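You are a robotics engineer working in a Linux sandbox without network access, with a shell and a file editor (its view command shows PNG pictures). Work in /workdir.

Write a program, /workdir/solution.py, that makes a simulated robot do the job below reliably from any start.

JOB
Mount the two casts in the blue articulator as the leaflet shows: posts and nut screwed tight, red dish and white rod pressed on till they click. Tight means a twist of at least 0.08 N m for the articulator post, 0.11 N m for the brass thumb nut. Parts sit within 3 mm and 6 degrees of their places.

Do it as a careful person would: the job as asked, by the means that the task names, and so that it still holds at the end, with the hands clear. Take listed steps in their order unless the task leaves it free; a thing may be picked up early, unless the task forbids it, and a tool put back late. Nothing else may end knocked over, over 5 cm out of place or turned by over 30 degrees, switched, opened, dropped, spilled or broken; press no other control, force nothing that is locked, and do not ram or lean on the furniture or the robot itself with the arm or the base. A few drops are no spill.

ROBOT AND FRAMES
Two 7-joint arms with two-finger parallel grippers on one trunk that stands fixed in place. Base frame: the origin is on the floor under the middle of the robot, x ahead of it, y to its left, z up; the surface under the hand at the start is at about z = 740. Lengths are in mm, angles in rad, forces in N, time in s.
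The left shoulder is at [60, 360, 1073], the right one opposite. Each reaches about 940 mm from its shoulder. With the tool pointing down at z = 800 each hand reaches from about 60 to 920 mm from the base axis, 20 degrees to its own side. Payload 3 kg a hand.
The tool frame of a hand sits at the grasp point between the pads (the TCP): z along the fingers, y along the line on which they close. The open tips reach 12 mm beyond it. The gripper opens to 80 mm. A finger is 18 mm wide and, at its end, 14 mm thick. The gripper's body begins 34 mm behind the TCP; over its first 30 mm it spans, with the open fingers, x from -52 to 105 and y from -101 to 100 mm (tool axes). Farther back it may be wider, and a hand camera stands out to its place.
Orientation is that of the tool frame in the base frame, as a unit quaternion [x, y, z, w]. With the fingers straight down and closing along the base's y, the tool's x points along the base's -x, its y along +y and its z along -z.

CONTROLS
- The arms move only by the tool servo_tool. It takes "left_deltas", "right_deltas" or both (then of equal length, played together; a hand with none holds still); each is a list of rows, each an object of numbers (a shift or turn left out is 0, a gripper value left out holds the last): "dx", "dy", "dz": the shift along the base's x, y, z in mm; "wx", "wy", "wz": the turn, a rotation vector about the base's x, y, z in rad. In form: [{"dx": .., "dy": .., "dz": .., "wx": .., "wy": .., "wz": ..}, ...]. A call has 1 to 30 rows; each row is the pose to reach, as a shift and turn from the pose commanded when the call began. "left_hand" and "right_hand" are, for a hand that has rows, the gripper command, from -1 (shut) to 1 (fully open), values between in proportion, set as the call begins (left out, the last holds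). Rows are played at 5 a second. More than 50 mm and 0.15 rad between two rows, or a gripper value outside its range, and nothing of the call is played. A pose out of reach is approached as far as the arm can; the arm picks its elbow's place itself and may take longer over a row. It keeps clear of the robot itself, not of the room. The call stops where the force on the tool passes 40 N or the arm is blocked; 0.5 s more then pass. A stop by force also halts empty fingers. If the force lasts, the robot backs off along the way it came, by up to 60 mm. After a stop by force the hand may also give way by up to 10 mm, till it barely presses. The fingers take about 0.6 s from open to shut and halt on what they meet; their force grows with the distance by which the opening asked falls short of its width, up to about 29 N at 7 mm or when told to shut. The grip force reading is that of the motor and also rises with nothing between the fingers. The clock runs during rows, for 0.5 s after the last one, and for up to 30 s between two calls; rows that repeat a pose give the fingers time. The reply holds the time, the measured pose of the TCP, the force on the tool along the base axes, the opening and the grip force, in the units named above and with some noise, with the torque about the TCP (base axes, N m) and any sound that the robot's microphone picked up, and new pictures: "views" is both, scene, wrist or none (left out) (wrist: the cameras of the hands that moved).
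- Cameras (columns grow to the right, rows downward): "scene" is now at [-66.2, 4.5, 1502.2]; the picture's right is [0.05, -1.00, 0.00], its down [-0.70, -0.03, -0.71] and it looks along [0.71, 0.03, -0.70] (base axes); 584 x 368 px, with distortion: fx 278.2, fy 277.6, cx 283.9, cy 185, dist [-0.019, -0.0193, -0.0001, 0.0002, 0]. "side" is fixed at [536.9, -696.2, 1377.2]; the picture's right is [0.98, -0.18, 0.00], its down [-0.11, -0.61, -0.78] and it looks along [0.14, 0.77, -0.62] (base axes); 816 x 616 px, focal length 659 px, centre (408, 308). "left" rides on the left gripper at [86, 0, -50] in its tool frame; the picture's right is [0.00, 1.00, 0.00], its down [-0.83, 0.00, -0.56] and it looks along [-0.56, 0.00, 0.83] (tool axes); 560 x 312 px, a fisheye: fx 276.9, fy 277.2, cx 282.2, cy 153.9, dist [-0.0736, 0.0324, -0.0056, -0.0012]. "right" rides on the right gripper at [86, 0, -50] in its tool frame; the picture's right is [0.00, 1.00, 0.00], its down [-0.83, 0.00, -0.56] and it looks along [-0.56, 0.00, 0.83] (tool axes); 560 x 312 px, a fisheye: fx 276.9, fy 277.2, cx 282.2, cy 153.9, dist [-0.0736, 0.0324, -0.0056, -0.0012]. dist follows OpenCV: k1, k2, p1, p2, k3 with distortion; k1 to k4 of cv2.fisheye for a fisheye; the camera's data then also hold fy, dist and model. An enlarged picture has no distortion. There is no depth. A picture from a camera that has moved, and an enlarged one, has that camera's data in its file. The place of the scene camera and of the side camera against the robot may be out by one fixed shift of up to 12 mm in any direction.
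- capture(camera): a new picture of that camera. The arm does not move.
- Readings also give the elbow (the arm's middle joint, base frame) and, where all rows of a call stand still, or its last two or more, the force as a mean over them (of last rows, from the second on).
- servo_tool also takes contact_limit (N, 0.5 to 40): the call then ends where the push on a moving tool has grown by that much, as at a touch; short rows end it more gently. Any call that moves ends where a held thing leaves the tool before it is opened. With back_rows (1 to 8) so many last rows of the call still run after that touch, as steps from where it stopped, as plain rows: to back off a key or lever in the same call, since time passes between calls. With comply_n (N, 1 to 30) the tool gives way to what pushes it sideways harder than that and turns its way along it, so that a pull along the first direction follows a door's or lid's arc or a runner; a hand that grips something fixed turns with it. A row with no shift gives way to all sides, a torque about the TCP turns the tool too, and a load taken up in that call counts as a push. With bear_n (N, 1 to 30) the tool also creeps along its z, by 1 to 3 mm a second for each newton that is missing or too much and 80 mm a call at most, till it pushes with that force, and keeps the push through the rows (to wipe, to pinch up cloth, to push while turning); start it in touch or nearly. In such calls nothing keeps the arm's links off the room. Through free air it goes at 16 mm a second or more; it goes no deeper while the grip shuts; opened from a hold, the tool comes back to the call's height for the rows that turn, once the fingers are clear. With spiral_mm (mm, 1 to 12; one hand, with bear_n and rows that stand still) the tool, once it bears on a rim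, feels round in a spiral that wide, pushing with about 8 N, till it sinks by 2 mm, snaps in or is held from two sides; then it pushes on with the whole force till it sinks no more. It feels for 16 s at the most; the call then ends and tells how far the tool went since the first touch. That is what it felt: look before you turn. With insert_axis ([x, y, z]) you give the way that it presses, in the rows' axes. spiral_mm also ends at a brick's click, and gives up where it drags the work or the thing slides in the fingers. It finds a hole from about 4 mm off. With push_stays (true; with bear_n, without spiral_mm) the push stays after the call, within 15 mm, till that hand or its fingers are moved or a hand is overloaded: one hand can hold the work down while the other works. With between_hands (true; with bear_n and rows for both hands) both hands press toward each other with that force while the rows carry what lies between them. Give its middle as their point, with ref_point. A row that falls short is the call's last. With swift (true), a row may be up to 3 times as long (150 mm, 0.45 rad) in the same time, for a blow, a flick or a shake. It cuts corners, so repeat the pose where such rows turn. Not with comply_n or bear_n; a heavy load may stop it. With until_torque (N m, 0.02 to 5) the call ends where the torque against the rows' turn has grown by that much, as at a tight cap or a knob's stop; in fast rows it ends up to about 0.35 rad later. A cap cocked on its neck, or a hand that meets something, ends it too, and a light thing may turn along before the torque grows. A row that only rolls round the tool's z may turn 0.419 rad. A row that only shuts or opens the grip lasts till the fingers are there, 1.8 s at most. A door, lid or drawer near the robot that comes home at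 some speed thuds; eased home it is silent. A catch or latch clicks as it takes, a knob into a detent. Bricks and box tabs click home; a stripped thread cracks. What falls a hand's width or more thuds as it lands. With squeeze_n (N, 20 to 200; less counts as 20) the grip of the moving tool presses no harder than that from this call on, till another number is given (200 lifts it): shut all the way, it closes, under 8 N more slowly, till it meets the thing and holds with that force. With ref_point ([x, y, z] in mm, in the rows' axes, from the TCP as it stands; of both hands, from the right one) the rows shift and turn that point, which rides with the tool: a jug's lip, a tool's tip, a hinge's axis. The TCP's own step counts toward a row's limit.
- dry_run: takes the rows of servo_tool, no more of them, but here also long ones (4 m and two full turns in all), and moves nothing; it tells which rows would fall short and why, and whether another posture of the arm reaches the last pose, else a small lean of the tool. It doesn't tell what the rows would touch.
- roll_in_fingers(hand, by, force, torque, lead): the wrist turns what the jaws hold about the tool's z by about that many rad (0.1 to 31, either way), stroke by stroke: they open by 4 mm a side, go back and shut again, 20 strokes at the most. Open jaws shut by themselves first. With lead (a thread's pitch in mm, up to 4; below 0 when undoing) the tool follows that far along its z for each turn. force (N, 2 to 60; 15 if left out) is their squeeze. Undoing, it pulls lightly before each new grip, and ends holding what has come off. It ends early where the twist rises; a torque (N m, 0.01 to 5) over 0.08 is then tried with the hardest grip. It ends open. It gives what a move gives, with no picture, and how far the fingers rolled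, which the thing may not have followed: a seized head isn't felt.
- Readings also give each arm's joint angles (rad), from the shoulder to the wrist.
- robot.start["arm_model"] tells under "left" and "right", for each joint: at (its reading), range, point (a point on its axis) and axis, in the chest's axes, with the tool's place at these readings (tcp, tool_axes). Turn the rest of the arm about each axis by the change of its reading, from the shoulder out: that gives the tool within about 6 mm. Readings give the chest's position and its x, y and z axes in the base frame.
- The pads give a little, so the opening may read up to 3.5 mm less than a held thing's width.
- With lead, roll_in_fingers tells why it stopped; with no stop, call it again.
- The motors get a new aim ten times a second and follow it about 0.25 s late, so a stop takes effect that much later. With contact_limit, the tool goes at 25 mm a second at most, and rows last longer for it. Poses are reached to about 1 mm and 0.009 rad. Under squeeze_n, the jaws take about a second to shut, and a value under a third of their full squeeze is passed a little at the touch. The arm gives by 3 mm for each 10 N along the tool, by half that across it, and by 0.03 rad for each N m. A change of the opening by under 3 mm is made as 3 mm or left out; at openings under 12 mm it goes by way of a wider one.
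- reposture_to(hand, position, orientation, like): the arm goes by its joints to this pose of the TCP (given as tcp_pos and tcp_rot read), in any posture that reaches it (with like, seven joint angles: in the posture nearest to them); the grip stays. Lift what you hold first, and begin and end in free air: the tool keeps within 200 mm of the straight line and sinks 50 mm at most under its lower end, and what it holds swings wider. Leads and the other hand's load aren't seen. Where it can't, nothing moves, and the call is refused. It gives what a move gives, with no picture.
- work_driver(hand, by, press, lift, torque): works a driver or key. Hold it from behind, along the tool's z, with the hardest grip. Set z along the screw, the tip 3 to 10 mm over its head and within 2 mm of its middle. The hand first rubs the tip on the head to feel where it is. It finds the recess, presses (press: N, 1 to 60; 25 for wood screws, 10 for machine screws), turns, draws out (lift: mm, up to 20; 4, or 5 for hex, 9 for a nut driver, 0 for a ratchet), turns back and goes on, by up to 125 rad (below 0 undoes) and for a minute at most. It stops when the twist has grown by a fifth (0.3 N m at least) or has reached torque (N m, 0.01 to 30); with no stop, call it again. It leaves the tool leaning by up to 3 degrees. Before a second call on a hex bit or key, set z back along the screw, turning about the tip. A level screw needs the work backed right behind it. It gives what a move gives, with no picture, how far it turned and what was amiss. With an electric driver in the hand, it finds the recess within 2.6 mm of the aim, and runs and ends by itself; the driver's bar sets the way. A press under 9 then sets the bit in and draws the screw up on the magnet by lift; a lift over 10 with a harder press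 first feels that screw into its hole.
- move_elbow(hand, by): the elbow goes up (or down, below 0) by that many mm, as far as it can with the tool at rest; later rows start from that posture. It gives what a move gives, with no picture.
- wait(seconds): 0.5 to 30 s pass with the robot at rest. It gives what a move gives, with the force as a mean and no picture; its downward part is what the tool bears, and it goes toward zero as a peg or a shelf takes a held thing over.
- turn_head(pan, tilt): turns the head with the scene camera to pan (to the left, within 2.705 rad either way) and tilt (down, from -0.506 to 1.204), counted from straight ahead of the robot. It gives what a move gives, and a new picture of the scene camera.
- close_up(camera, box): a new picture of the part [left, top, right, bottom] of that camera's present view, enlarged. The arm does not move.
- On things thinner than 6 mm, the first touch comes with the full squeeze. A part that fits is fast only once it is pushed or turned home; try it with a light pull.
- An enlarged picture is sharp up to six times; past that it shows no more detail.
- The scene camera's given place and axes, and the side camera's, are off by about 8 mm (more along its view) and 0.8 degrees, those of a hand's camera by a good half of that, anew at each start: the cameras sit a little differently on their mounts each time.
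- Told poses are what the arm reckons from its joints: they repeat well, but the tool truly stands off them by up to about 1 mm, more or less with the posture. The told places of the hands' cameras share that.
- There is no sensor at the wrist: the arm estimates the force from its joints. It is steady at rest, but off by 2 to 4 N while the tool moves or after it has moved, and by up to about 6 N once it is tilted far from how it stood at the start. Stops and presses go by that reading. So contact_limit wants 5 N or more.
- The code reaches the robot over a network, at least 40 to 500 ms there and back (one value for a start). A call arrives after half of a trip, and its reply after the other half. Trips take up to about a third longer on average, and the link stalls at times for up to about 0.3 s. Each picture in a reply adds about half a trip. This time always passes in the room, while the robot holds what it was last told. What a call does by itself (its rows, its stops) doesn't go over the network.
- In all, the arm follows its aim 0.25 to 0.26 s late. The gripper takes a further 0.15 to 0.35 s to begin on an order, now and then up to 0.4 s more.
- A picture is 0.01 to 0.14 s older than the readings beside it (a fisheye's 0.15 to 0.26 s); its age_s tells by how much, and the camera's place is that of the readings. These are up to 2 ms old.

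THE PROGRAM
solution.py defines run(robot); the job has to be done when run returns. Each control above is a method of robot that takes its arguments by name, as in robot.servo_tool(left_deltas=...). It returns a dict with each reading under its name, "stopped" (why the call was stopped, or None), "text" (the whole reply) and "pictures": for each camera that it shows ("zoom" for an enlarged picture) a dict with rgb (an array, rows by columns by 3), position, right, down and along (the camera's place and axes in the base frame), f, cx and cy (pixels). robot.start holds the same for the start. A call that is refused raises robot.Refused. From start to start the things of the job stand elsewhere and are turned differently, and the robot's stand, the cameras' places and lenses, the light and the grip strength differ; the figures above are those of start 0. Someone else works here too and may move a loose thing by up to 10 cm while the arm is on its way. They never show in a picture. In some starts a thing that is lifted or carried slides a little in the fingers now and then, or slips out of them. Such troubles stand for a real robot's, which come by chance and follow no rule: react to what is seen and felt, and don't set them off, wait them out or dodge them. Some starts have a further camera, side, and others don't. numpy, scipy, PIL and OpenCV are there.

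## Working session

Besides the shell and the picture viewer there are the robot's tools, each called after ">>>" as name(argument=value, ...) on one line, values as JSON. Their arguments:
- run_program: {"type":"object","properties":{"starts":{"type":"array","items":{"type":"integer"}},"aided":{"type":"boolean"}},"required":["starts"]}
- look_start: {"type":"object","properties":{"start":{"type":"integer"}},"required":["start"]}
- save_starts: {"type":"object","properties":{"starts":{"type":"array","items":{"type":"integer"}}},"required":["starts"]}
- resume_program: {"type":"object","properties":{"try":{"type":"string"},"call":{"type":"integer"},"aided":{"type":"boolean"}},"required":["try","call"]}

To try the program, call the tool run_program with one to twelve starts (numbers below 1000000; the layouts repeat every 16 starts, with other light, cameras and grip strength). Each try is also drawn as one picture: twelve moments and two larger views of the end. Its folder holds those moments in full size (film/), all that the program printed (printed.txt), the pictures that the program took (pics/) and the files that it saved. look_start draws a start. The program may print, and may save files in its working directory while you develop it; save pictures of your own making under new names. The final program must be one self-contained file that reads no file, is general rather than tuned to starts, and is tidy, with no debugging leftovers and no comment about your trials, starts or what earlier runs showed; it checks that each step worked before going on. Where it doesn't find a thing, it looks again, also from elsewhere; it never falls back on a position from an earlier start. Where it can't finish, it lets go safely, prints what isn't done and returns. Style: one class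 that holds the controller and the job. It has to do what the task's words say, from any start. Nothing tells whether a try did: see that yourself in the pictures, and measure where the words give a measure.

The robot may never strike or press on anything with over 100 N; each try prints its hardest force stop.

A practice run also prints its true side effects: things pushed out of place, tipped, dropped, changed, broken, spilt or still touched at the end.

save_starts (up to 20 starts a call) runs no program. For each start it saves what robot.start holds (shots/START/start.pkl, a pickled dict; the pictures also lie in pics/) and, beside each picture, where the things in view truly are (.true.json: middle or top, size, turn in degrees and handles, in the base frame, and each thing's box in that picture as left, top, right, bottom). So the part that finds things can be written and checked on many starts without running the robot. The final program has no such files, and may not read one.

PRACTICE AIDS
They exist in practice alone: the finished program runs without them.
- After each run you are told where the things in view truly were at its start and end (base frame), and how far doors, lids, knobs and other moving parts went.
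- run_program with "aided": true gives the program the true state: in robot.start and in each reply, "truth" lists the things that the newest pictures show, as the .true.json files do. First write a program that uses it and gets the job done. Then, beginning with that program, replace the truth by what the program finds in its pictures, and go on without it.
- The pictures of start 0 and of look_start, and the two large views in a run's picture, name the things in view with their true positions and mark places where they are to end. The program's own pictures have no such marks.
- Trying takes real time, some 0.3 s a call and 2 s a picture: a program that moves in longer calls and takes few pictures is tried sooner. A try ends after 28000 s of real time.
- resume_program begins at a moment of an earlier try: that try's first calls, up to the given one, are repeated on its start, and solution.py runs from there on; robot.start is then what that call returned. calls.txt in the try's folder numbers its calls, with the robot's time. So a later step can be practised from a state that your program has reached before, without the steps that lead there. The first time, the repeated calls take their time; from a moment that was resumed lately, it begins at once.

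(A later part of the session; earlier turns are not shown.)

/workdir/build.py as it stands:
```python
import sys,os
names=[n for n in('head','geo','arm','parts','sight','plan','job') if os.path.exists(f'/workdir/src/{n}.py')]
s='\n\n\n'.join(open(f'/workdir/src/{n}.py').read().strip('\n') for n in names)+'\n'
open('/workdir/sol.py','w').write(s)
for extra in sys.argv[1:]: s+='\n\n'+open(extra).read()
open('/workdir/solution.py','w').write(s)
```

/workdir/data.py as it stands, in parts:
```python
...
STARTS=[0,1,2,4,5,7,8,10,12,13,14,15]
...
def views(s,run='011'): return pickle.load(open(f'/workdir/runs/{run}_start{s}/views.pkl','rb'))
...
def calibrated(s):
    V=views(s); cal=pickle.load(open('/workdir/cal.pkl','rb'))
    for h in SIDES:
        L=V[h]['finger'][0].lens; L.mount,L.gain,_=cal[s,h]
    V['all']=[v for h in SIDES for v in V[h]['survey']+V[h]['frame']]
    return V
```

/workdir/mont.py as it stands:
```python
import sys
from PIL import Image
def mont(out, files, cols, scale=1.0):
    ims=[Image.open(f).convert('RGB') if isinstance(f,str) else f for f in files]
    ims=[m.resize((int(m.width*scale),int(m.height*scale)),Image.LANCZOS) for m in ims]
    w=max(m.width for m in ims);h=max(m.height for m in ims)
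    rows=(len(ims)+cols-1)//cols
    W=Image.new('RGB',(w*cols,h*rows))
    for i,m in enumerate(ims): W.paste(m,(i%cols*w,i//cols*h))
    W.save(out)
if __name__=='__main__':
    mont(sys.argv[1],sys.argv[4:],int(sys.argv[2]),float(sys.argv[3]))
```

```bash
cd /workdir && cat src/head.py src/geo.py src/arm.py src/parts.py
```

```text
"""Mounts two dental casts in the blue articulator, in the order of its leaflet.

The parts are found by their colours and measured by fitting their shapes to the edges in the hand
cameras' pictures. Each is looked at again before it is taken, before it is set down and afterwards.
Lengths are in mm and angles in degrees, unless they go to the robot.
"""

from types import SimpleNamespace as Record

import cv2
import numpy as np
from scipy import ndimage
from scipy.spatial.transform import Rotation

DEG = np.pi / 180
UP = np.array([0.0, 0.0, 1.0])
# ---------------------------------------------------------------- poses

def pose(shift=(0, 0, 0), turn=(0, 0, 0)):
    """A 4 x 4 pose from a shift and a rotation vector or matrix."""
    out = np.eye(4)
    turn = np.asarray(turn, float)
    out[:3, :3] = turn if turn.ndim == 2 else Rotation.from_rotvec(turn).as_matrix()
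    out[:3, 3] = shift
    return out


def spin(degrees):
    return pose(turn=(0, 0, degrees * DEG))


def pitch(degrees):
    return pose(turn=(0, degrees * DEG, 0))


def inv(p):
    return pose(-p[:3, :3].T @ p[:3, 3], p[:3, :3].T)


def carry(p, points):
    return np.asarray(points, float) @ p[:3, :3].T + p[:3, 3]


def rotvec(p):
    return Rotation.from_matrix(p[:3, :3]).as_rotvec()


def unit(v):
    return v / np.maximum(np.linalg.norm(v, axis=-1, keepdims=True), 1e-9)


def norm(v):
    return float(np.linalg.norm(v))


def dot(a, b):
    return (a * b).sum(-1)


def heading(p):
    return np.arctan2(p[1, 0] - p[0, 1], p[0, 0] + p[1, 1]) / DEG


def lean(p):
    return np.arccos(np.clip(p[2, 2], -1, 1)) / DEG


def wrap(degrees, period=360):
    return (degrees + period / 2) % period - period / 2


def nudge(p, step, about=None):
    """The pose shifted by step[:3] and turned by step[3:] (outer axes) about a point."""
    about = p[:3, 3] if about is None else np.asarray(about, float)
    turn = step[3:] if len(step) > 3 else (0, 0, 0)
    return pose(about + step[:3], turn) @ pose(-about) @ p


def swing(a, b):
    """The shortest rotation vector that takes direction a to direction b."""
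    axis = np.cross(a, b)
    return unit(axis) * np.arctan2(norm(axis), np.dot(a, b))


# ---------------------------------------------------------------- shapes

HOLLOWS = ("hole", "pit")

# Per colour: the mean and spread of (log red / green, log blue / green), their correlation, and the range of brightness.
COLOURS = {
    "none": (0, 0, 9, 9, 0, 0, 300),
    "steel": (0, 0, 9, 9, 0, 0, 300),
    "black": (0, 0, 9, 9, 0, 0, 300),
    "white": (0, 0, 9, 9, 0, 0, 300),
    "blue": (-0.58, 0.48, 0.2, 0.2, 0, 0, 300),
    "red": (0, 0, 9, 9, 0, 0, 300),
    "orange": (0, 0, 9, 9, 0, 0, 300),
    "yellow": (0, 0, 9, 9, 0, 0, 300),
    "green": (0, 0, 9, 9, 0, 0, 300),
    "purple": (0, 0, 9, 9, 0, 0, 300),
    "brass": (0, 0, 9, 9, 0, 0, 300),
    "wood": (0, 0, 9, 9, 0, 0, 300),
    "grey": (0, 0, 9, 9, 0, 0, 300),
}


def level(outline, z):
    return np.c_[outline, np.full(len(outline), float(z))]


def prism(outline, low, high):
    return np.array([level(outline, low), level(outline, high)])


def lathe(profile, x=0.0, y=0.0, sides=36):
    """A round solid from (radius, height) pairs, from the bottom up."""
    angle = np.arange(sides) * 2 * np.pi / sides
    ring = np.c_[np.cos(angle), np.sin(angle)]
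    return np.array([level(ring * r + (x, y), z) for r, z in profile])


def rounded(corners, radii, steps=5):
    """An anticlockwise polygon with its corners rounded."""
    corners = np.asarray(corners, float)
    out = []
    for i, r in enumerate(np.broadcast_to(radii, len(corners))):
        here = corners[i]
        if r == 0:
            out.append(here)
            continue
        a, b = unit(corners[i - 1] - here), unit(corners[(i + 1) % len(corners)] - here)
        half = np.arccos(a @ b) / 2
        centre = here + unit(a + b) * r / np.sin(half)
        first = here + a * r / np.tan(half) - centre
        for t in np.arctan2(first[1], first[0]) + np.linspace(0, np.pi - 2 * half, steps):
            out.append(centre + r * np.array([np.cos(t), np.sin(t)]))
    return np.array(out)


def oblong(length, width, radius=0.0, x=0.0, y=0.0):
    half = np.array([(1, -1), (1, 1), (-1, 1), (-1, -1)]) * (length / 2, width / 2)
    return rounded(half + (x, y), radius)


def mirrored(half):
    """A whole outline from its half with y <= 0, listed from the front to the back."""
    half = np.asarray(half, float)
    return np.r_[half, [p * (1, -1) for p in half[::-1] if p[1] != 0]]


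def edge_samples(rings, hollow, spacing):
    """Points along the edges of a solid: place, direction and the normals of both faces."""
    after = np.roll(rings, -1, axis=1)
    side = unit(np.cross(after[1:] - rings[:-1], rings[1:] - after[:-1]))
    cap = np.broadcast_to(UP, (1,) + rings.shape[1:])
    faces = np.r_[-cap, side, cap]
    below, above = faces[:-1].copy(), faces[1:].copy()
    if hollow:
        below[1:], above[:-1], side = -below[1:], -above[:-1], -side
        if hollow == "pit":
            below[0] = UP
    start = np.r_[rings, rings[:-1]].reshape(-1, 3)
    end = np.r_[after, rings[1:]].reshape(-1, 3)
    one = np.r_[below, side].reshape(-1, 3)
    two = np.r_[above, np.roll(side, 1, axis=1)].reshape(-1, 3)
    length = np.linalg.norm(end - start, axis=1)
    count = np.ceil(length / spacing - 0.013).astype(int)
    edge = np.repeat(np.arange(len(count)), count)
    part = (np.arange(len(edge)) - np.repeat(np.cumsum(count) - count, count) + 0.5) / count[edge]
    place = start[edge] + (end - start)[edge] * part[:, None]
    return place, unit(end - start)[edge], one[edge], two[edge], (length / np.maximum(count, 1))[edge]


def build(solids, spacing=1.5, cell=0.5):
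    """A model from (rings, colour) pairs: samples of its edges and its skin, and cells that hold its colours."""
    columns = zip(*(edge_samples(rings, role in HOLLOWS and role, spacing) for rings, role in solids))
    place, along, one, two, length = map(np.concatenate, columns)
    corners = np.concatenate([rings.reshape(-1, 3) for rings, _ in solids])
    low, high = corners.min(0), corners.max(0)
    origin = low - 2 * cell
    cells = np.zeros(np.ceil((high - origin) / cell).astype(int)[::-1] + 3, np.uint8)
    for rings, role in solids:
        heights = rings[:, 0, 2]
        for k, layer in enumerate(cells):
            z = origin[2] + k * cell
            if heights[0] - 1e-6 <= z <= heights[-1] + 1e-6:
                i = min(np.searchsorted(heights, z, "right"), len(heights) - 1)
                mix = (z - heights[i - 1]) / max(heights[i] - heights[i - 1], 1e-9)
                ring = (rings[i - 1] * (1 - mix) + rings[i] * mix - origin)[:, :2] / cell
                paint = 0 if role in HOLLOWS else list(COLOURS).index(role)
                cv2.fillPoly(layer, [np.rint(ring * 16).astype(np.int32)], paint, shift=4)
    skin = np.argwhere((cells > 0) & ~ndimage.binary_erosion(cells > 0))[:, ::-1] * cell + origin
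    skin = skin[np.unique(np.rint(skin / spacing), axis=0, return_index=True)[1]]
    model = Record(place=place, along=along, one=one, two=two, length=length, outward=unit(one + two),
                   low=low, high=high, middle=(low + high) / 2, radius=norm(high - low) / 2,
                   cells=cells, origin=origin, cell=cell, skin=skin)
    model.colour = paint_at(model, place - 0.9 * model.outward)
    return model


def paint_at(model, points):
    index = np.clip(np.rint((points - model.origin) / model.cell).astype(int), 0, np.array(model.cells.shape[::-1]) - 1)
    return model.cells[index[..., 2], index[..., 1], index[..., 0]]


def shadowed(model, points, eye):
    """Which points (in the model's axes) the model hides from the eye."""
    ray = unit(eye - points)
    slope = np.where(np.abs(ray) < 1e-6, 1e-6, ray)
    a, b = (model.low - points) / slope, (model.high - points) / slope
    enter = np.maximum(np.minimum(a, b).max(1), 0.8)
    leave = np.minimum(np.maximum(a, b).min(1), np.linalg.norm(eye - points, axis=1))
    hit = leave > enter
    steps = enter[hit, None] + (leave - enter)[hit, None] * np.linspace(0, 1, 24) ** 1.5
    hit[hit] = paint_at(model, points[hit, None] + ray[hit, None] * steps[..., None]).any(axis=1)
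    return hit


def visible_edges(model, eye, others=(), every=1):
    """Indices of the edge samples that an eye (in the model's axes) sees, and which of them are outlines."""
    ray = unit(eye - model.place)
    a, b = dot(model.one, ray), dot(model.two, ray)
    outline = a * b < 0
    crease = (a > 0.08) & (b > 0.08) & (dot(model.one, model.two) < 0.8)
    index = np.flatnonzero(outline | crease)[::every]
    lifted = model.place[index] + model.outward[index]
    seen = (paint_at(model, lifted) == 0) & ~shadowed(model, lifted, eye)
    for other, into in others:
        seen[seen] = ~shadowed(other, carry(into, lifted[seen]), carry(into, eye))
    return index[seen], outline[index[seen]]
# ---------------------------------------------------------------- the robot's build

SIDES = {"left": 1, "right": -1}
SHOULDER = np.array([60.0, 360.0, 1073.0])
UPPER_ARM, FOREARM, WRIST_OFFSET, WRIST_TO_TCP, FOREARM_DIP = 326.6, 392.8, 88.0, 207.0, 12.1 * DEG
STRETCH = 700.0
EASY_JOINTS = [0.0, 0.3, 0.0, 1.9, 0.0, 0.9, 0.0]
DOWN = pose(turn=np.diag([-1.0, 1.0, -1.0]))
CAMERA = pose((86.2, 0, -50.4)) @ pitch(-34.2) @ spin(90)


def shoulder(hand):
    return SHOULDER * (1, SIDES[hand], 1)


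def posture(hand, tools):
    """For tool poses: the span from shoulder to wrist, the wrist's bend, and the hand's roll from mid-range."""
    axis = tools[..., :3, 2]
    flange = tools[..., :3, 3] - WRIST_TO_TCP * axis - shoulder(hand)
    level_out = np.cross(axis, unit(np.cross(UP, flange)))
    out = unit(level_out)
    for _ in range(3):
        wrist = flange - WRIST_OFFSET * out
        span = np.linalg.norm(wrist, axis=-1, keepdims=True)
        dip = np.arccos(np.clip((span ** 2 + FOREARM ** 2 - UPPER_ARM ** 2) / (2 * span * FOREARM), -1, 1)) + FOREARM_DIP
        line = wrist / span
        forearm = line * np.cos(dip) - unit(UP - line * line[..., 2:]) * np.sin(dip)
        across = forearm - axis * dot(forearm, axis)[..., None]
        out = unit(across + level_out * np.maximum(0.35 - dot(across, level_out), 0)[..., None])
    bend = np.arctan2(dot(across, unit(level_out)), dot(forearm, axis)) / DEG
    ahead = -tools[..., :3, 0]
    roll = np.arctan2(dot(np.cross(ahead, out), axis), dot(ahead, out)) / DEG
    return span[..., 0], bend, wrap(roll + 45 * SIDES[hand])


def within_reach(hand, tool):
    """The tool pose, drawn toward the shoulder as far as it is out of easy reach."""
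    for _ in range(3):
        excess = max(posture(hand, tool)[0] - STRETCH + 15, 0)
        tool = pose(unit((shoulder(hand) - tool[:3, 3]) * (1, 1, 0)) * excess) @ tool
    return tool


def stations(hand, start, goal, pace):
    """Tool poses from start to goal, turning the way round that the hand's roll allows."""
    ends = []
    for tool in (start, goal):
        tilt = swing(-UP, tool[:3, 2])
        arm = tool[:3, 3] - shoulder(hand)
        rough = np.arctan2(arm[1], arm[0]) / DEG + posture(hand, tool)[2] - 45 * SIDES[hand]
        yaw = rough + wrap(heading(pose(turn=-tilt) @ tool @ DOWN) - rough)
        ends.append(np.r_[tool[:3, 3], tilt[:2], yaw * DEG])
    way = ends[1] - ends[0]
    count = int(max(norm(way[:3]) / pace, norm(way[3:]) / 0.09)) + 1
    mixed = ends[0] + way * np.arange(1, count + 1)[:, None] / count
    return [pose(m[:3], (m[3], m[4], 0)) @ spin(m[5] / DEG) @ DOWN for m in mixed]


def finger_solids():
    """The finger on the tool's +y side, with its pad at y = 0."""
    sections = ((-34, 11, 26), (-10, 5, 17), (-7, 0, 15), (10, 0, 14.5))
    return [(np.array([level(oblong(18, far - near, 0, 0, (near + far) / 2), z) for z, near, far in sections]), "black")]


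def finger_lines(opening):
    """Samples (place, direction) of the crisp edges of both fingers, in the tool's axes."""
    ends = np.array([[(8.3, 9.49, -5), (8.3, 9.49, 6)], [(8.3, 14.43, -5), (8.3, 14.43, 6)],
                     [(8.3, 2, 8.87), (8.3, 8.5, 8.87)], [(-8.3, 2, -6.78), (-8.3, 7, -6.78)],
                     [(-7, 8.06, -6.78), (7, 8.06, -6.78)]]) + (0, opening / 2, 0)
    ends = np.r_[ends, ends * (1, -1, 1)]
    way = ends[:, 1:] - ends[:, :1]
    places = ends[:, :1] + way * np.linspace(0, 1, 10)[:, None]
    return places.reshape(-1, 3), np.repeat(unit(way[:, 0]), 10, axis=0)


FINGER = build(finger_solids(), cell=1.0)
PALM = build([(prism(oblong(44, 202), -100, -34), "white")], spacing=6, cell=2.0)
# ---------------------------------------------------------------- the parts
# Each has its origin in the middle of its underside, z up and x toward the articulator's back.

def peg(x, y, radius, low, high):
    return lathe([(radius, low), (radius, high - 1), (radius - 0.8, high)], x, y, 24)


def bore(x, radius, low, high):
    return lathe([(radius, low), (radius, high)], x, 0, 24)


def key(low, high, wide=(18, 30), narrow=(15, 27)):
    """The tapered block by which a plate and a cast meet; wide at the height `low`."""
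    rings = np.array([level(oblong(*wide), low), level(oblong(*narrow), high)])
    return rings if low < high else rings[::-1]


def arch(angles, offset):
    normal = unit(np.c_[-np.cos(angles) / 53, np.sin(angles) / 29.2])
    return np.c_[27.9 - 53 * np.cos(angles), 29.2 * np.sin(angles)] + normal * offset


def band(sweep, *sections):
    """A solid along the dental arch from (outer offset, inner offset, height) sections."""
    angles = np.linspace(sweep, -sweep, 14)
    return np.array([level(np.r_[arch(angles, a), arch(angles[::-1], b)], z) for a, b, z in sections])


def cast_solids(colour, teeth_up):
    angles = np.arange(32) * np.pi / 16
    circle = np.c_[np.cos(angles), np.sin(angles)].round(9)
    plaster = np.sign(circle) * np.abs(circle) ** (2 / 3) * (24.2, 26.2)
    base = mirrored([(-31, 0), (-20.2, -23.5), (6.7, -33.6), (20.2, -30.3), (26.1, -21.7)])
    solids = [(prism(plaster, 0, 15), "white"), (prism(base, 15, 27.4), colour),
              (band(1.17, (5.9, -5.9, 27.4), (3.8, -3.8, 36.2)), colour)]
    for place in np.arange(14) - 6.5:
        r = 2.65 + 2.15 * (abs(place) - 0.5) / 6
        tooth = lathe([(0.85 * r, 36.2), (r, 38), (r, 40.1), (0.64 * r, 42.7)], *arch(np.array([0.18 * place]), 0)[0], 12)
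        solids.append((tooth, colour))
    if teeth_up:
        return solids
    turned = [((rings * (1, 1, -1) + (0, 0, 43))[::-1], role) for rings, role in solids]
    return turned + [(key(43, 37.5, (18.8, 30.8), (16, 28)), "pit")]


def frame_solids():
    outline = rounded(mirrored([(-90, -24), (28.6, -72), (90, -72)]), [10, 0, 10, 10, 0, 10])
    pegs = [(-68, 0, 3, 18, 26), (-12, 0, 2.7, 18, 25), (24, 0, 2.7, 18, 25), (70, 55, 4, 18, 30), (70, -55, 4, 18, 30)]
    return [(prism(outline, 4, 18), "blue")] + [(peg(*p), "steel") for p in pegs]


def bow_solids():
    outline = rounded(mirrored([(-90, -14), (49, -20), (49, -70), (79, -70)]), [4, 0, 4, 4, 4, 4, 0, 4])
    return ([(prism(outline, 12, 22), "blue"), (lathe([(9.6, 22), (9.6, 34)], -74), "steel"),
             (peg(48, 0, 2.6, 22, 32), "steel"), (bore(-74, 4.4, 12, 34), "hole")]
            + [(prism(oblong(27.5, 28, 0, 64.2, y), 0, 12), "black") for y in (-55, 55)]
            + [(bore(x, 3.3, 12, 22), "hole") for x in (-18, 0, 18)])


def post_solids():
    ball = [(7.6 * np.cos(a), 97.3 + 7.6 * np.sin(a)) for a in np.linspace(-55, 88, 12) * DEG]
    return [(lathe([(10, 0), (10, 40)]), "steel"), (lathe([(10.8, 40), (10.8, 70)]), "black"),
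            (lathe([(10, 70), (10, 74), (4.8, 85)] + ball), "steel")]


SOLIDS = {
    "frame": frame_solids(),
    "post": post_solids(),
    "black plate": [(prism(oblong(52, 52, 10), 0, 8), "black"), (key(8, 13), "black"),
                    (bore(-18, 3.5, 0, 8), "hole"), (bore(18, 3.5, 0, 8), "hole")],
    "dish": [(lathe([(16, 0), (16, 13)]), "red"), (lathe([(13, 10), (13, 13)]), "pit")],
    "lower cast": cast_solids("yellow", True),
    "bite record": [(band(1.22, (8.35, 5.8, 0), (8.35, 4, 3.5), (8.35, 4, 6.5), (8.35, 5.8, 10)), "purple"),
                    (band(1.22, (-5.8, -8.35, 0), (-4, -8.35, 3.5), (-4, -8.35, 6.5), (-5.8, -8.35, 10)), "purple"),
                    (band(1.22, (4, -4, 3.5), (4, -4, 6.5)), "purple")],
    "upper cast": cast_solids("green", False),
    "orange plate": [(key(5, 0), "orange"), (prism(oblong(52, 52, 10), 5, 13), "orange"), (peg(0, 0, 3, 13, 34), "steel"),
                     (peg(-18, 0, 2.8, 13, 20.5), "steel"), (peg(18, 0, 2.8, 13, 20.5), "steel")],
    "bow": bow_solids(),
    "nut": [(lathe([(7, 0), (7, 3.5)]), "brass"), (lathe([(13.6, 3.5), (13.6, 13.7)]), "brass"), (bore(0, 3.3, 0, 13.7), "hole")],
    "rod": [(lathe([(7, 0), (7, 40), (4, 44)]), "white")],
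    "guide pin": [(lathe([(4, 0), (4, 123)]), "steel"), (lathe([(8, 123), (8, 140.5)]), "black")],
}
MODELS = {kind: build(solids) for kind, solids in SOLIDS.items()}
```

```bash
cd /workdir && cat src/sight.py src/job.py exp.py data.py
```

```text
# ---------------------------------------------------------------- pictures

def told_pose(picture):
    u, _, v = np.linalg.svd(np.c_[picture["right"], picture["down"], picture["along"]])
    return pose(picture["position"], u @ v)


def make_view(picture, lens, opening=None):
    """An enlarged picture with its camera. The lens holds that camera's calibration."""
    return Record(rgb=picture["rgb"], f=picture["f"], centre=np.array([picture["cx"], picture["cy"]]) - 0.5,
                  told=told_pose(picture), lens=lens, opening=opening, cache={})


def eye_pose(view):
    return view.told @ view.lens.mount


def project(view, points):
    local = carry(inv(eye_pose(view)), points)
    return local[..., :2] / np.maximum(local[..., 2:], 1.0) * view.f + view.centre, local


def cast_rays(view, pixels, height):
    """Where the rays through these pixels meet a level plane."""
    eye = eye_pose(view)
    rays = np.c_[(np.atleast_2d(pixels) - view.centre) / view.f, np.ones(len(np.atleast_2d(pixels)))] @ eye[:3, :3].T
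    return eye[:3, 3] + rays * (height - eye[2, 3]) / np.minimum(rays[:, 2:], -1e-3)


def fisheye_box(picture, centre, half):
    """The box of a fisheye picture whose enlargement shows the square centre +- half of the unit image plane."""
    rays = np.array([[centre[0] - half, centre[1]], [centre[0] + half, centre[1]], centre], float)
    matrix = np.array([[picture["f"], 0, picture["cx"]], [0, picture["fy"], picture["cy"]], [0, 0, 1]])
    left, right, middle = cv2.fisheye.distortPoints(rays[None], matrix, np.array(picture["dist"], float))[0]
    height, width = picture["rgb"].shape[:2]
    row = np.clip(middle[1], 4, height - 4)
    return [int(round(v)) for v in (np.clip(left[0], 0, width - 40), row - 4, np.clip(right[0], 40, width), row + 4)]


def smoothed(view, stride=1):
    """The picture in true colours, blurred to suit samples so many pixels apart."""
    if stride not in view.cache:
        view.cache[stride] = cv2.GaussianBlur(view.rgb, (0, 0), 0.8 * stride)
    return view.cache[stride]


def sample(view, pixels, stride=1):
    flat = pixels.reshape(len(pixels), -1, 2).astype(np.float32)
    rgb = cv2.remap(smoothed(view, stride), flat, None, cv2.INTER_LINEAR, borderMode=cv2.BORDER_REPLICATE)
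    return rgb.reshape(pixels.shape[:-1] + (3,)) * view.lens.gain.astype(np.float32)


def in_picture(view, pixels, margin=2):
    return ((pixels > margin) & (pixels < np.array(view.rgb.shape[1::-1]) - 1 - margin)).all(-1)


def likeness(rgb, colour):
    """From 0 to 1: how well pixels match a colour, given by its name or as indices into COLOURS."""
    row = np.array(COLOURS[colour] if isinstance(colour, str) else np.array(list(COLOURS.values()))[colour], np.float32)
    mean_a, mean_b, spread_a, spread_b, link, dark, bright = np.moveaxis(row, -1, 0)
    logs = np.log(rgb + 12)
    a, b = (logs[..., 0] - logs[..., 1] - mean_a) / spread_a, (logs[..., 2] - logs[..., 1] - mean_b) / spread_b
    value = rgb.max(-1)
    distance = (a * a + b * b - 2 * link * a * b) / (1 - link * link) + ((value - np.clip(value, dark, bright)) / 12) ** 2
    return 1 / (1 + (distance / 5) ** 3)


# ---------------------------------------------------------------- fitting shapes to edges

def edges_near(view, places, along, reach, outward=None, colour=None):
    """For points on edges: the picture's edges up to `reach` mm to either side, with their strengths."""
    pixels, local = project(view, places)
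    keep = in_picture(view, pixels) & (local[:, 2] > 20)
    if keep.sum() < 4:
        return None
    pixels, local, places = pixels[keep], local[keep], places[keep]
    size = local[:, 2] / view.f
    tangent = (project(view, places + 0.1 * along[keep])[0] - pixels) * 10
    normal = unit(tangent)[:, ::-1] * (1, -1)
    if outward is not None:
        normal *= np.where(dot(project(view, places + outward[keep])[0] - pixels, normal) < 0, -1, 1)[:, None]
    stride = int(min(np.ceil(reach / np.median(size) / 8), 8))
    count = int(np.clip(np.ceil(reach / np.median(size) / stride), 3, 12))
    steps = np.arange(-count - 2, count + 3) * stride
    line = pixels[:, None] + normal[:, None] * steps[:, None]
    strip = sample(view, line[:, None] + unit(tangent)[:, None, None] * stride * np.array([-1, 0, 1])[:, None, None], stride)
    profile = strip.mean(1)
    across = np.linalg.norm(profile[:, 2:] - profile[:, :-2], axis=2)
    askew = np.linalg.norm(strip[:, 2, 2:-2] - strip[:, 0, 2:-2], axis=2)
    before, peak, after = across[:, :-2], across[:, 1:-1], across[:, 2:]
    offset = steps[2:-2] + stride * np.clip(0.5 * (before - after) / np.minimum(before - 2 * peak + after, -1e-3), -0.5, 0.5)
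    contrast = np.maximum(peak - askew - 2, 0) / (profile[:, 2:-2].max(2) + 30)
    strength = contrast / (contrast + 0.07) * (peak >= before) * (peak > after) * in_picture(view, line[:, 2:-2])
    if colour is not None:
        match = likeness(profile, colour[keep, None])
        strength *= 0.1 + np.maximum(match[:, :-4], match[:, 1:-3]) * (0.9 - 0.3 * match[:, 4:] * (colour[keep, None] > 1))
    pull = np.c_[normal, -dot(normal, local[:, :2]) / local[:, 2]]
    return Record(keep=keep, offset=offset * size[:, None], strength=strength, size=size, places=places, local=local,
                  pull=pull, length=np.linalg.norm(tangent, axis=1) * size)


def blockers(view, scenery, placed, radius):
    """The (model, pose) pairs that may stand between a camera and a part: the hand itself and the scenery."""
    items = list(scenery)
    if view.opening is not None:
        tool = view.told @ inv(CAMERA)
        items += [(PALM, tool)] + [(FINGER, tool @ spin(turn) @ pose((0, view.opening / 2, 0))) for turn in (0, 180)]
    eye = eye_pose(view)[:3, 3]
    sight = placed - eye
    near = []
    for model, where in items:
        middle = carry(where, model.middle) - eye
        if norm(middle - sight * np.clip(middle @ sight / (sight @ sight), 0, 1)) < model.radius + radius:
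            near.append((model, where))
    return near


def model_edges(view, model, where, scenery, reach, every=1):
    """The picture's edges near the visible edges of a model at a pose, or None."""
    others = [(m, inv(p) @ where) for m, p in blockers(view, scenery, carry(where, model.middle), model.radius)]
    index, outline = visible_edges(model, carry(inv(where), eye_pose(view)[:3, 3]), others, every)
    turn = where[:3, :3].T
    found = edges_near(view, carry(where, model.place[index]), model.along[index] @ turn, reach,
                       model.outward[index] @ turn, np.where(outline, model.colour[index], 0))
    if found:
        found.length *= (model.length[index] * np.where(outline, 1, 0.5))[found.keep] * every
    return found


def body_rows(view, found, pivot):
    """How the edges move across themselves as a body shifts and turns in the axes of a pivot pose."""
    pull = found.pull @ eye_pose(view)[:3, :3].T
    return np.c_[pull @ pivot[:3, :3], np.cross(found.places - pivot[:3, 3], pull) @ pivot[:3, :3]]


def best_step(finds, rows, reach, state, leeway):
    """The step of the unknowns that lays the model's edges on those found, and the share of them that then fit."""
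    width = max(f.offset.shape[1] for f in finds)
    offset, strength = (np.concatenate([np.pad(getattr(f, name), ((0, 0), (0, width - f.offset.shape[1]))) for f in finds])
                        for name in ("offset", "strength"))
    length, size = np.concatenate([f.length for f in finds]), np.concatenate([f.size for f in finds])
    share = np.concatenate([f.length * 40 / (f.length.sum() + 80) for f in finds])
    rows = np.concatenate(rows)
    finest = np.hypot(0.7 * size, 0.25)[:, None]
    step = np.zeros(rows.shape[1])
    for part in np.geomspace(0.6, 0.2, 6):
        blur = np.maximum(part * reach, finest)
        vote = strength * np.exp(-0.5 * ((offset - (rows @ step)[:, None]) / blur) ** 2)
        total = vote.sum(1)
        weight = share * total / (total + 0.15) * np.minimum(total + 0.3, 1) / np.maximum(0.12 * reach, finest[:, 0]) ** 2
        aim = (vote * offset).sum(1) / (total + 1e-9)
        step = np.linalg.solve(rows.T @ (rows * weight[:, None]) + np.diag(leeway ** -2),
                               rows.T @ (weight * aim) - state / leeway ** 2)
    blur = np.maximum(0.2 * reach, 1.3 * finest)
    fitting = (strength * np.exp(-0.5 * ((offset - (rows @ step)[:, None]) / blur) ** 2)).max(1)
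    return step, float(fitting @ length / (length.sum() + 10))


def leeway_of(sideways, upward, tilt, turn):
    return np.array([sideways, sideways, upward, tilt * DEG, tilt * DEG, turn * DEG], float)


def fit(model, start, views, scenery, reaches, leeway, pivot=None, every=1):
    """The pose near `start` at which a model fits the views best, and a score from 0 to 1."""
    pivot = pose(carry(start, model.middle)) if pivot is None else pivot
    where, state, score = start, np.zeros(6), 0.0
    for reach in reaches:
        finds = [(view, model_edges(view, model, where, scenery, reach, every)) for view in views]
        finds = [(view, found) for view, found in finds if found]
        if not finds:
            return start, 0.0
        step, score = best_step([f for _, f in finds], [body_rows(v, f, pivot) for v, f in finds], reach, state, leeway)
        where = pivot @ pose(step[:3], step[3:]) @ inv(pivot) @ where
        pivot = pivot @ pose(step[:3])
        state = state + step
    return where, score


def calibrate(lens, frame, frame_views, finger_views):
    """Finds how a camera sits on its hand from pictures of the frame and of the fingers. Returns the frame and a score."""
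    model, state, score = MODELS["frame"], np.zeros(12), 0.0
    leeway = np.r_[leeway_of(20, 5, 0.5, 10), leeway_of(6, 6, 1, 1)]
    for reach, finger_reach in ((24, 0), (16, 0), (8, 0), (4, 0), (2, 0), (2, 4), (2, 2), (1.5, 1), (1.5, 1)):
        finds, rows = [], []
        for view in frame_views + (finger_views if finger_reach else []):
            if any(view is other for other in finger_views):
                places, along = finger_lines(view.opening)
                tool = view.told @ inv(CAMERA)
                found = edges_near(view, carry(tool, places), along @ tool[:3, :3].T, finger_reach)
                body = found and np.zeros((len(found.pull), 6))
            else:
                found = model_edges(view, model, frame, (), reach)
                body = found and body_rows(view, found, pose(frame[:3, 3]))
            if found:
                finds.append(found)
                rows.append(np.c_[body, -found.pull, -np.cross(found.local, found.pull)])
        if not finds:
            break
        step, score = best_step(finds, rows, max(reach, finger_reach), state, leeway)
        frame, lens.mount, state = nudge(frame, step[:6]), lens.mount @ pose(step[6:9], step[9:]), state + step
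    return frame, score


def white_balance(view):
    """Gains that make the hand's own white shell grey."""
    shell = carry(view.told @ inv(CAMERA), [(22, y, z) for y in range(-40, 41, 5) for z in (-44, -47, -50)])
    pixels = project(view, shell)[0]
    white = np.median(sample(view, pixels[in_picture(view, pixels), None], 2).reshape(-1, 3) / view.lens.gain, axis=0)
    return white[1] / white
# ---------------------------------------------------------------- the controller and the job

TABLE = 740.0
ROW_KEYS = ("dx", "dy", "dz", "wx", "wy", "wz")


class Mounting:
    """Drives the two arms through the leaflet's steps."""

    def __init__(self, robot):
        self.robot = robot
        self.state = dict(robot.start)
        self.fisheyes = {hand: robot.capture(camera=hand)["pictures"][hand] for hand in SIDES}
        self.lenses = {name: Record(mount=np.eye(4), gain=np.ones(3)) for name in (*SIDES, "scene")}

    # ------------------------------------------------------------ moving

    def note(self, reply):
        self.state.update(reply)
        return reply

    def tool(self, hand):
        return pose(self.state[hand + "_tcp_pos"], Rotation.from_quat(self.state[hand + "_tcp_rot"]).as_matrix())

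    def opening(self, hand):
        return self.state[hand + "_gripper_width"]

    def play(self, hand, poses, **options):
        """Sends the tool through the poses. Returns why it stopped early, or None."""
        base = self.tool(hand)
        for first in range(0, len(poses), 30):
            chunk = poses[first:first + 30]
            rows = [dict(zip(ROW_KEYS, map(float, np.r_[p[:3, 3] - base[:3, 3], rotvec(p @ inv(base))]))) for p in chunk]
            stopped = self.note(self.robot.servo_tool(**{hand + "_deltas": rows}, **options))["stopped"]
            if stopped:
                return stopped
            base = chunk[-1]
        return None

    def glide(self, hand, *goals, pace=35, **options):
        poses = [self.tool(hand)]
        for goal in goals:
            poses += stations(hand, poses[-1], goal, pace)
        return self.play(hand, poses[1:] + poses[-1:], **options)

    def set_fingers(self, hand, width):
        self.play(hand, [self.tool(hand)], **{hand + "_hand": float(np.clip(width / 40 - 1, -1, 1))})

    def park(self, hand):
        place = [620.0, 520.0 * SIDES[hand], TABLE + 270]
        self.note(self.robot.reposture_to(hand=hand, position=place, orientation=[0, 1, 0, 0], like=EASY_JOINTS))

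    # ------------------------------------------------------------ looking

    def shoot(self, hand, point, radius):
        """An enlarged picture of what lies within a radius of a point."""
        lens = self.lenses[hand]
        local = carry(inv(self.tool(hand) @ CAMERA @ lens.mount), point)
        half = np.clip(radius * norm(local) / local[2] ** 2, 0.17, 0.75)
        box = fisheye_box(self.fisheyes[hand], local[:2] / local[2], half)
        return make_view(self.robot.close_up(camera=hand, box=box)["pictures"]["zoom"], lens, self.opening(hand))

    def vantage(self, hand, point, distance, azimuth, slope):
        """A tool pose whose camera looks at a point, heading by azimuth and so many degrees off the vertical."""
        turn = spin(azimuth) @ pitch(15 - 0.9 * slope) @ DOWN
        eye = point - distance * (spin(azimuth) @ pitch(-slope))[:3, :3] @ -UP
        return within_reach(hand, pose(eye - carry(turn, CAMERA[:3, 3])) @ turn)
import pickle
def run(robot):
    m=Mounting(robot)
    for h in SIDES: m.park(h)
    t=[t for t in robot.start['truth'] if 'frame' in t['name']][0]
    F=np.array(t['centre'])+np.random.default_rng(int(t['centre'][1]+500)).normal(0,8,3)*(1,1,0)
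    r=robot.turn_head(pan=0,tilt=.78); V={'truth0':r['truth']}
    V['scene']=make_view(robot.close_up(camera='scene',box=[150,100,420,270])['pictures']['zoom'],m.lenses['scene'])
    for h,sg in SIDES.items():
        V[h]=dict(finger=[],survey=[],frame=[])
        for w in(30,80):
            m.set_fingers(h,w); V[h]['finger'].append(m.shoot(h,m.tool(h)[:3,3],w/2+18))
        for dy in(420,290,160,30):
            p=np.array([F[0]-50,F[1]+dy*sg,TABLE])
            g=m.vantage(h,p,340,0,10); s=m.glide(h,g); V[h]['survey'].append(m.shoot(h,p,225))
        for az,sl in((25,35),(-35,50),(-70,20),(-130,25)):
            g=m.vantage(h,F,300,az*sg,sl); s=m.glide(h,g); V[h]['frame'].append(m.shoot(h,F,135))
        m.glide(h,pose((620,520*sg,1010))@DOWN)
    V['truth']=robot.capture(camera='scene')['truth']
    pickle.dump(V,open('views.pkl','wb'))
import pickle,glob,sys,time
from sol import *
from mont import mont
from PIL import Image
STARTS=[0,1,2,4,5,7,8,10,12,13,14,15]
NAMES={'blue articulator frame':'frame','black mounting plate':'black plate','yellow lower cast':'lower cast','purple bite record':'bite record','green upper cast':'upper cast','orange mounting plate':'orange plate','blue articulator bow':'bow','guide pin':'guide pin','articulator post':'post','red guide dish':'dish','brass thumb nut':'nut','white rest rod':'rod'}
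def views(s,run='011'): return pickle.load(open(f'/workdir/runs/{run}_start{s}/views.pkl','rb'))
def truths(T):
    out=[]
    for t in T:
        if t['name'] in NAMES:
            k=NAMES[t['name']]; m=MODELS[k]; c=(m.low+m.high)/2
            if k=='frame': c=np.array([0,0,15.])
            out.append((k,pose(t['centre'])@spin(t['yaw']+90)@pose(-c),t))
    return out
def draw(v,items,scale=1,crop=None):
    im=cv2.resize(v.rgb,None,fx=scale,fy=scale,interpolation=cv2.INTER_CUBIC)
    for k,T in items:
        m=MODELS[k]; idx,o=visible_edges(m,carry(inv(T),eye_pose(v)[:3,3]))[:2]
        u,_=project(v,carry(T,m.place[idx]))
        for p,q in zip(u,o):
            if abs(p).max()<2000: cv2.circle(im,tuple(np.rint(((p+.5)*scale-.5)*16).astype(int)),10,(255,0,255) if q else (0,255,0),-1,cv2.LINE_AA,4)
    if crop is not None:
        c=project(v,crop[0])[0]*scale; r=crop[1]*scale; im=cv2.getRectSubPix(im,(int(2*r),int(2*r)),tuple(map(float,c)))
    return Image.fromarray(im)
def calibrated(s):
    V=views(s); cal=pickle.load(open('/workdir/cal.pkl','rb'))
    for h in SIDES:
        L=V[h]['finger'][0].lens; L.mount,L.gain,_=cal[s,h]
    V['all']=[v for h in SIDES for v in V[h]['survey']+V[h]['frame']]
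    return V
```

```bash
cd /workdir && cat t12.py t13.py explib.py devlib.py mont.py; nproc; free -g; ls runs | tail -30
```

```text
from data import *
out={}
for s in STARTS:
    V=views(s); T=truths(V['truth']); F0=T[0][1]; rng=np.random.default_rng(s)
    for h in SIDES:
        t=time.time(); L=V[h]['finger'][0].lens
        L.gain=white_balance(V[h]['finger'][1])
        F,sc=calibrate(L,nudge(F0,np.r_[rng.normal(0,6,2),0,0,0,rng.normal(0,.06)]),V[h]['frame']+V[h]['survey'][2:],V[h]['finger'])
        print(s,h[0],'sc %.2f'%sc,'dF',(F[:3,3]-F0[:3,3]).round(2),(rotvec(inv(F0)@F)/DEG).round(2),'E',L.mount[:3,3].round(1),(rotvec(L.mount)/DEG).round(2),L.gain.round(2),'%.1fs'%(time.time()-t))
        out[s,h]=(L.mount,L.gain,F)
pickle.dump(out,open('cal.pkl','wb'))
from data import *
import collections
R=collections.defaultdict(list); C=collections.defaultdict(list); P={}
names=list(COLOURS)
for s in STARTS:
    V=calibrated(s); T=truths(V['truth']); P[s]=[]
    for k,W,t in T:
        if t['tilt']>1: continue
        m=MODELS[k]; sc=[(MODELS[a],b) for a,b,c in T if c is not t and c['tilt']<2]
        vs=[v for v in V['all'] if in_picture(v,project(v,carry(W,m.middle))[0],30)]
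        X,score=fit(m,W,vs,sc,(3,2,1.5),leeway_of(3,3,.3 if k!='guide pin' else 2,2))
        R[k].append(np.r_[carry(X,m.middle)-carry(W,m.middle),score])
        for v in vs:
            eye=carry(inv(X),eye_pose(v)[:3,3]); p=m.skin[::7]; p=p[~shadowed(m,p+unit(eye-p),eye)]
            for mm,pp in blockers(v,sc,X[:3,3],m.radius): p=p[~shadowed(mm,carry(inv(pp)@X,p),carry(inv(pp),eye_pose(v)[:3,3]))]
            u=project(v,carry(X,p))[0]; ok=in_picture(v,u); p,u=p[ok],u[ok]; c=paint_at(m,p)
            for ci in set(c):
                mask=np.zeros((560,560),np.uint8)
                allp=m.skin[paint_at(m,m.skin)==ci]; uu=np.rint(project(v,carry(X,allp))[0]).astype(int); uu=uu[in_picture(v,uu)]; mask[uu[:,1],uu[:,0]]=1
                mask=cv2.erode(cv2.morphologyEx(mask,cv2.MORPH_CLOSE,np.ones((5,5),np.uint8)),np.ones((5,5),np.uint8))
                q=u[c==ci]; q=q[mask[np.rint(q[:,1]).astype(int),np.rint(q[:,0]).astype(int)]>0]
                if len(q): C[names[ci],k].append(sample(v,q[:,None])[:,0])
    F=T[0][1]; rng=np.random.default_rng(s)
    for v in V['all']:
        for nm,pts in(('table',np.r_[rng.uniform((-215,-300,0),(-170,300,0),(100,3)),rng.uniform((-150,-40,0),(-100,40,0),(30,3))]),('greyboard',rng.uniform((-60,130,8),(-45,330,8),(50,3))),('woodboard',rng.uniform((-130,-260,8),(-110,-220,8),(50,3)))):
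            u=project(v,pts+F[:3,3])[0]; u=u[in_picture(v,u)]
            if len(u): C[nm,''].append(sample(v,u[:,None])[:,0])
for k,r in R.items(): print('%-13s'%k,np.mean(r,0).round(2),np.std(r,0).round(2))
for k in sorted(C):
    c=np.concatenate(C[k]); C[k]=c; l=np.log(c+12); a,b=l[:,0]-l[:,1],l[:,2]-l[:,1]
    print('%-26s'%(k,),len(c),'a',np.percentile(a,[5,50,95]).round(2),'b',np.percentile(b,[5,50,95]).round(2),'v',np.percentile(c.max(1),[2,50,98]).round(),'r %.2f'%np.corrcoef(a,b)[0,1])
pickle.dump(dict(C),open('col.pkl','wb'))
import re
SKIP=('time','_tcp_rot','joint','elbow','chest','head pan','picture')
class X(Dev):
    def tr(s,name):
        r=s.r.capture(camera='scene'); t=[t for t in r['truth'] if name in t['name']]
        return t
    def say(s,tag,r,h):
        L=[l for l in r['text'].split('\n') if l and not re.match(r'(time|left_|right_|chest|head |left joints|right joints)',l)]
        print(tag,'t%.0f'%r['time'],np.round(r[h+'_tcp_pos'],1),'F',r.get(h+'_mean force',r[h+'_ft_force']),'w',r[h+'_gripper_width'],r[h+'_finger_force'],'|',' / '.join(L)[:420])
    def sync(s,h,r=None):
        if r: s.last=r
        s.cmd[h]=s.pose(h)
    def home(s,h):
        sg=1 if h=='left' else -1
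        r=s.r.reposture_to(hand=h,position=[640,360*sg,1000],orientation=[0,1,0,0],like=[0,.3,0,1.9,0,.9,0]); s.sync(h,r); print(h,r[h+'_joint angles'])
    def go(s,h,p,yaw=0,pit=0,**k):
        return s.move(h,p,Rz(yaw*D)@Ry(-pit*D)@DOWN,**k)
    def rel(s,h,d,**k):
        p,R=s.cmd[h]; return s.move(h,p+d,R,**k)
    def grip(s,h,w,**k):
        return s.rel(h,[0,0,0],grip=w,hold=5,**k)
    def pick(s,h,p,yaw=0,pit=0,w=60,up=930,**k):
        s.rel(h,[0,0,max(0,up-s.cmd[h][0][2])])
        s.go(h,[p[0],p[1],up],yaw,pit,grip=w); s.go(h,[p[0],p[1],p[2]+40],yaw,pit)
        r=s.go(h,p,yaw,pit,contact_limit=8)
        if r['stopped']: s.say('touch',r,h)
        s.say('grip',s.grip(h,0,**k),h)
    def lift(s,h,z):
        s.rel(h,[0,0,20],step=8,hold=0); return s.rel(h,[0,0,z-s.cmd[h][0][2]],step=25)
    def bear(s,h,n,rows=8,**k):
        r=s.r.servo_tool(**{h+'_deltas':[{}]*rows},bear_n=n,**k); s.sync(h,r); s.say('bear',r,h); return r
import numpy as np, time, pickle, cv2
from scipy.spatial.transform import Rotation as Rot
def rv(v): return Rot.from_rotvec(v).as_matrix()
def Rz(a): return rv([0,0,a])
def Ry(a): return rv([0,a,0])
def Rx(a): return rv([a,0,0])
D=np.pi/180
DOWN=np.diag([-1.,1,-1])
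CAM_P=np.array([86.,0,-50])
class Dev:
    def __init__(s,robot):
        s.r=robot; s.last=robot.start; s.shots=[]
        s.cmd={h:s.pose(h) for h in('left','right')}
        s.lens={h:{k:v for k,v in robot.start['pictures'][h].items() if k!='rgb'} for h in('left','right') if h in robot.start.get('pictures',{})}
    def pose(s,h): return np.array(s.last[h+'_tcp_pos']),Rot.from_quat(s.last[h+'_tcp_rot']).as_matrix()
    def move(s,h,p,R,grip=None,step=40,rstep=.13,hold=1,**kw):
        p0,R0=s.cmd[h]
        p=np.array(p,float)
        w=Rot.from_matrix(R@R0.T).as_rotvec()
        n=max(1,int(np.ceil(max(np.linalg.norm(p-p0)/step,np.linalg.norm(w)/rstep))))
        if n+hold>30:
            s.move(h,(p0+p)/2,rv(w/2)@R0,grip,step,rstep,0); return s.move(h,p,R,grip,step,rstep,hold,**kw)
        rows=[dict(zip(('dx','dy','dz','wx','wy','wz'),map(float,np.r_[(p-p0),w]*min(1,i/n)))) for i in range(1,n+1+hold)]
        a={h+'_deltas':rows}
        if grip is not None: a[h+'_hand']=float(np.clip(grip/40-1,-1,1))
        s.last=r=s.r.servo_tool(**a,**kw)
        q,Q=s.pose(h)
        s.cmd[h]=(p,R)
        if r['stopped'] or np.linalg.norm(q-p)>3 or 'bear_n' in kw:
            print('  stop/short',h,r['stopped'],np.round(q-p,1)); s.cmd[h]=(q,Q)
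        return r
    def campose(s,h):
        p,R=s.pose(h); a=34.1*D
        C=np.array([[0,1,0],[-np.cos(a),0,-np.sin(a)],[-np.sin(a),0,np.cos(a)]]).T
        return p+R@CAM_P,R@C
    def pix(s,h,X):
        c,C=s.campose(h); L=s.lens[h]
        x=(np.atleast_2d(X)-c)@C; r=np.hypot(x[:,0],x[:,1])+1e-9; t=np.arctan2(r,x[:,2]); k=L['dist']
        td=t*(1+k[0]*t**2+k[1]*t**4+k[2]*t**6+k[3]*t**8)
        return np.c_[L['cx']+L['f']*td*x[:,0]/r,L['cy']+L['fy']*td*x[:,1]/r]
    def zoom(s,h,X,rad,tag=''):
        c,C=s.campose(h); x=(np.array(X)-c)@C; u=x[:2]/x[2]; w=rad/x[2]*np.linalg.norm(x)/x[2]
        ends=np.array([[u[0]-w,u[1],1],[u[0]+w,u[1],1]])
        q=s.pix(h,c+ends@C.T); v=s.pix(h,X)[0][1]; v=np.clip(v,6,306)
        return s.box(h,[max(0,q[0,0]),v-6,min(560,q[1,0]),v+6],tag)
    def box(s,h,box,tag=''):
        r=s.r.close_up(camera=h,box=[int(round(b)) for b in box]); z=dict(r['pictures']['zoom'])
        z.update(tag=tag,hand=h,box=box,read={k:v for k,v in s.last.items() if k not in('pictures','text','arm_model')})
        s.shots.append(z); return z
    def view(s,h,X,dist,az,el,**kw):
        """camera at dist from X; az = direction it looks (deg), el = tool pitch (deg, + fingers outward)"""
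        R=Rz(az*D)@Ry(-el*D)@DOWN; a=30*D
        d=R@np.array([-np.sin(a),0,np.cos(a)])
        return s.move(h,np.array(X)-d*dist-R@CAM_P,R,hold=2,**kw)
    def save(s,name='shots.pkl'): pickle.dump(s.shots,open(name,'wb'))
    def truth(s,name):
        return [t for t in s.r.start['truth'] if name in t['name']]
import sys
from PIL import Image
def mont(out, files, cols, scale=1.0):
    ims=[Image.open(f).convert('RGB') if isinstance(f,str) else f for f in files]
    ims=[m.resize((int(m.width*scale),int(m.height*scale)),Image.LANCZOS) for m in ims]
    w=max(m.width for m in ims);h=max(m.height for m in ims)
    rows=(len(ims)+cols-1)//cols
    W=Image.new('RGB',(w*cols,h*rows))
    for i,m in enumerate(ims): W.paste(m,(i%cols*w,i//cols*h))
    W.save(out)
if __name__=='__main__':
    mont(sys.argv[1],sys.argv[4:],int(sys.argv[2]),float(sys.argv[3]))
2
               total        used        free      shared  buff/cache   available
Mem:               3           0           3           0           0           3
Swap:              0           0           0
002_start0
003_start0
004_start6
005_start11
005_start6
006_start5
006_start6
006_start9
007_start11
008_start11
009_start11
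010_start1
010_start8
011_start0
011_start1
011_start10
011_start12
011_start13
011_start14
011_start15
011_start2
011_start4
011_start5
011_start7
011_start8
```

View /workdir/start0/pics/000_side.png

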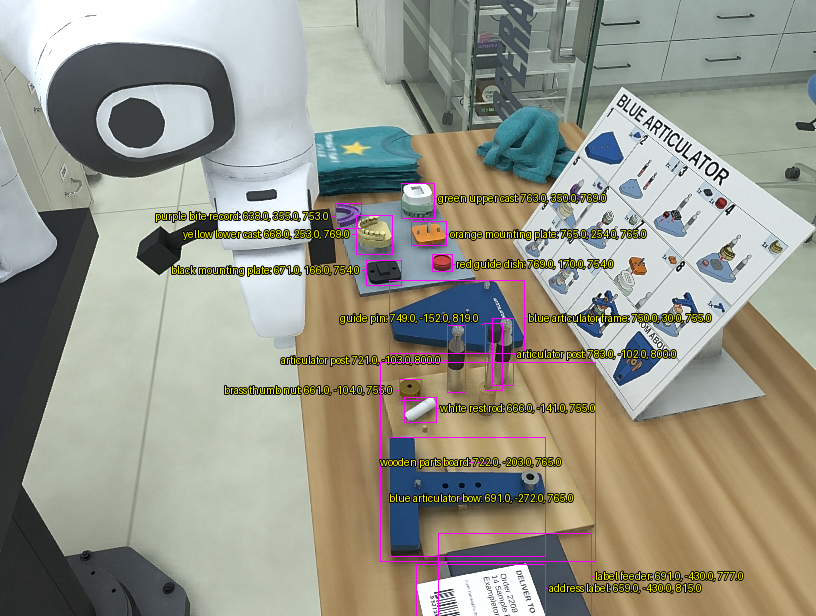

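```bash
cd /workdir && python build.py && python -c "
from data import *
V=calibrated(8)
mont('pics/a.png',[Image.fromarray(v.rgb) for v in V['left']['survey'][:3]+V['right']['survey'][:3]],3,.8)
for s in STARTS:
    V=views(s); print(s,[(t['name'][:14],t['tilt']) for t in V['truth'] if t['tilt']>1])
print(V['truth'][0])
"
```

```text
0 [('white rest rod', 90)]
1 [('white rest rod', 90)]
2 [('green upper ca', 10), ('brass thumb nu', 44)]
4 [('white rest rod', 90)]
5 [('green upper ca', 13), ('brass thumb nu', 18), ('white rest rod', 90)]
7 [('white rest rod', 90)]
8 [('green upper ca', 44), ('brass thumb nu', 40), ('white rest rod', 90)]
10 [('blue articulat', 5), ('white rest rod', 90)]
12 [('brass thumb nu', 44)]
13 [('white rest rod', 90)]
14 [('red guide dish', 26), ('white rest rod', 90)]
15 [('white rest rod', 90)]
{'name': 'blue articulator frame', 'centre': [750.0, 80.0, 755.0], 'size': [144.0, 180.0, 30.0], 'yaw': -90.0, 'tilt': 0, 'foot_top_z': [740.0, 770.0]}
```

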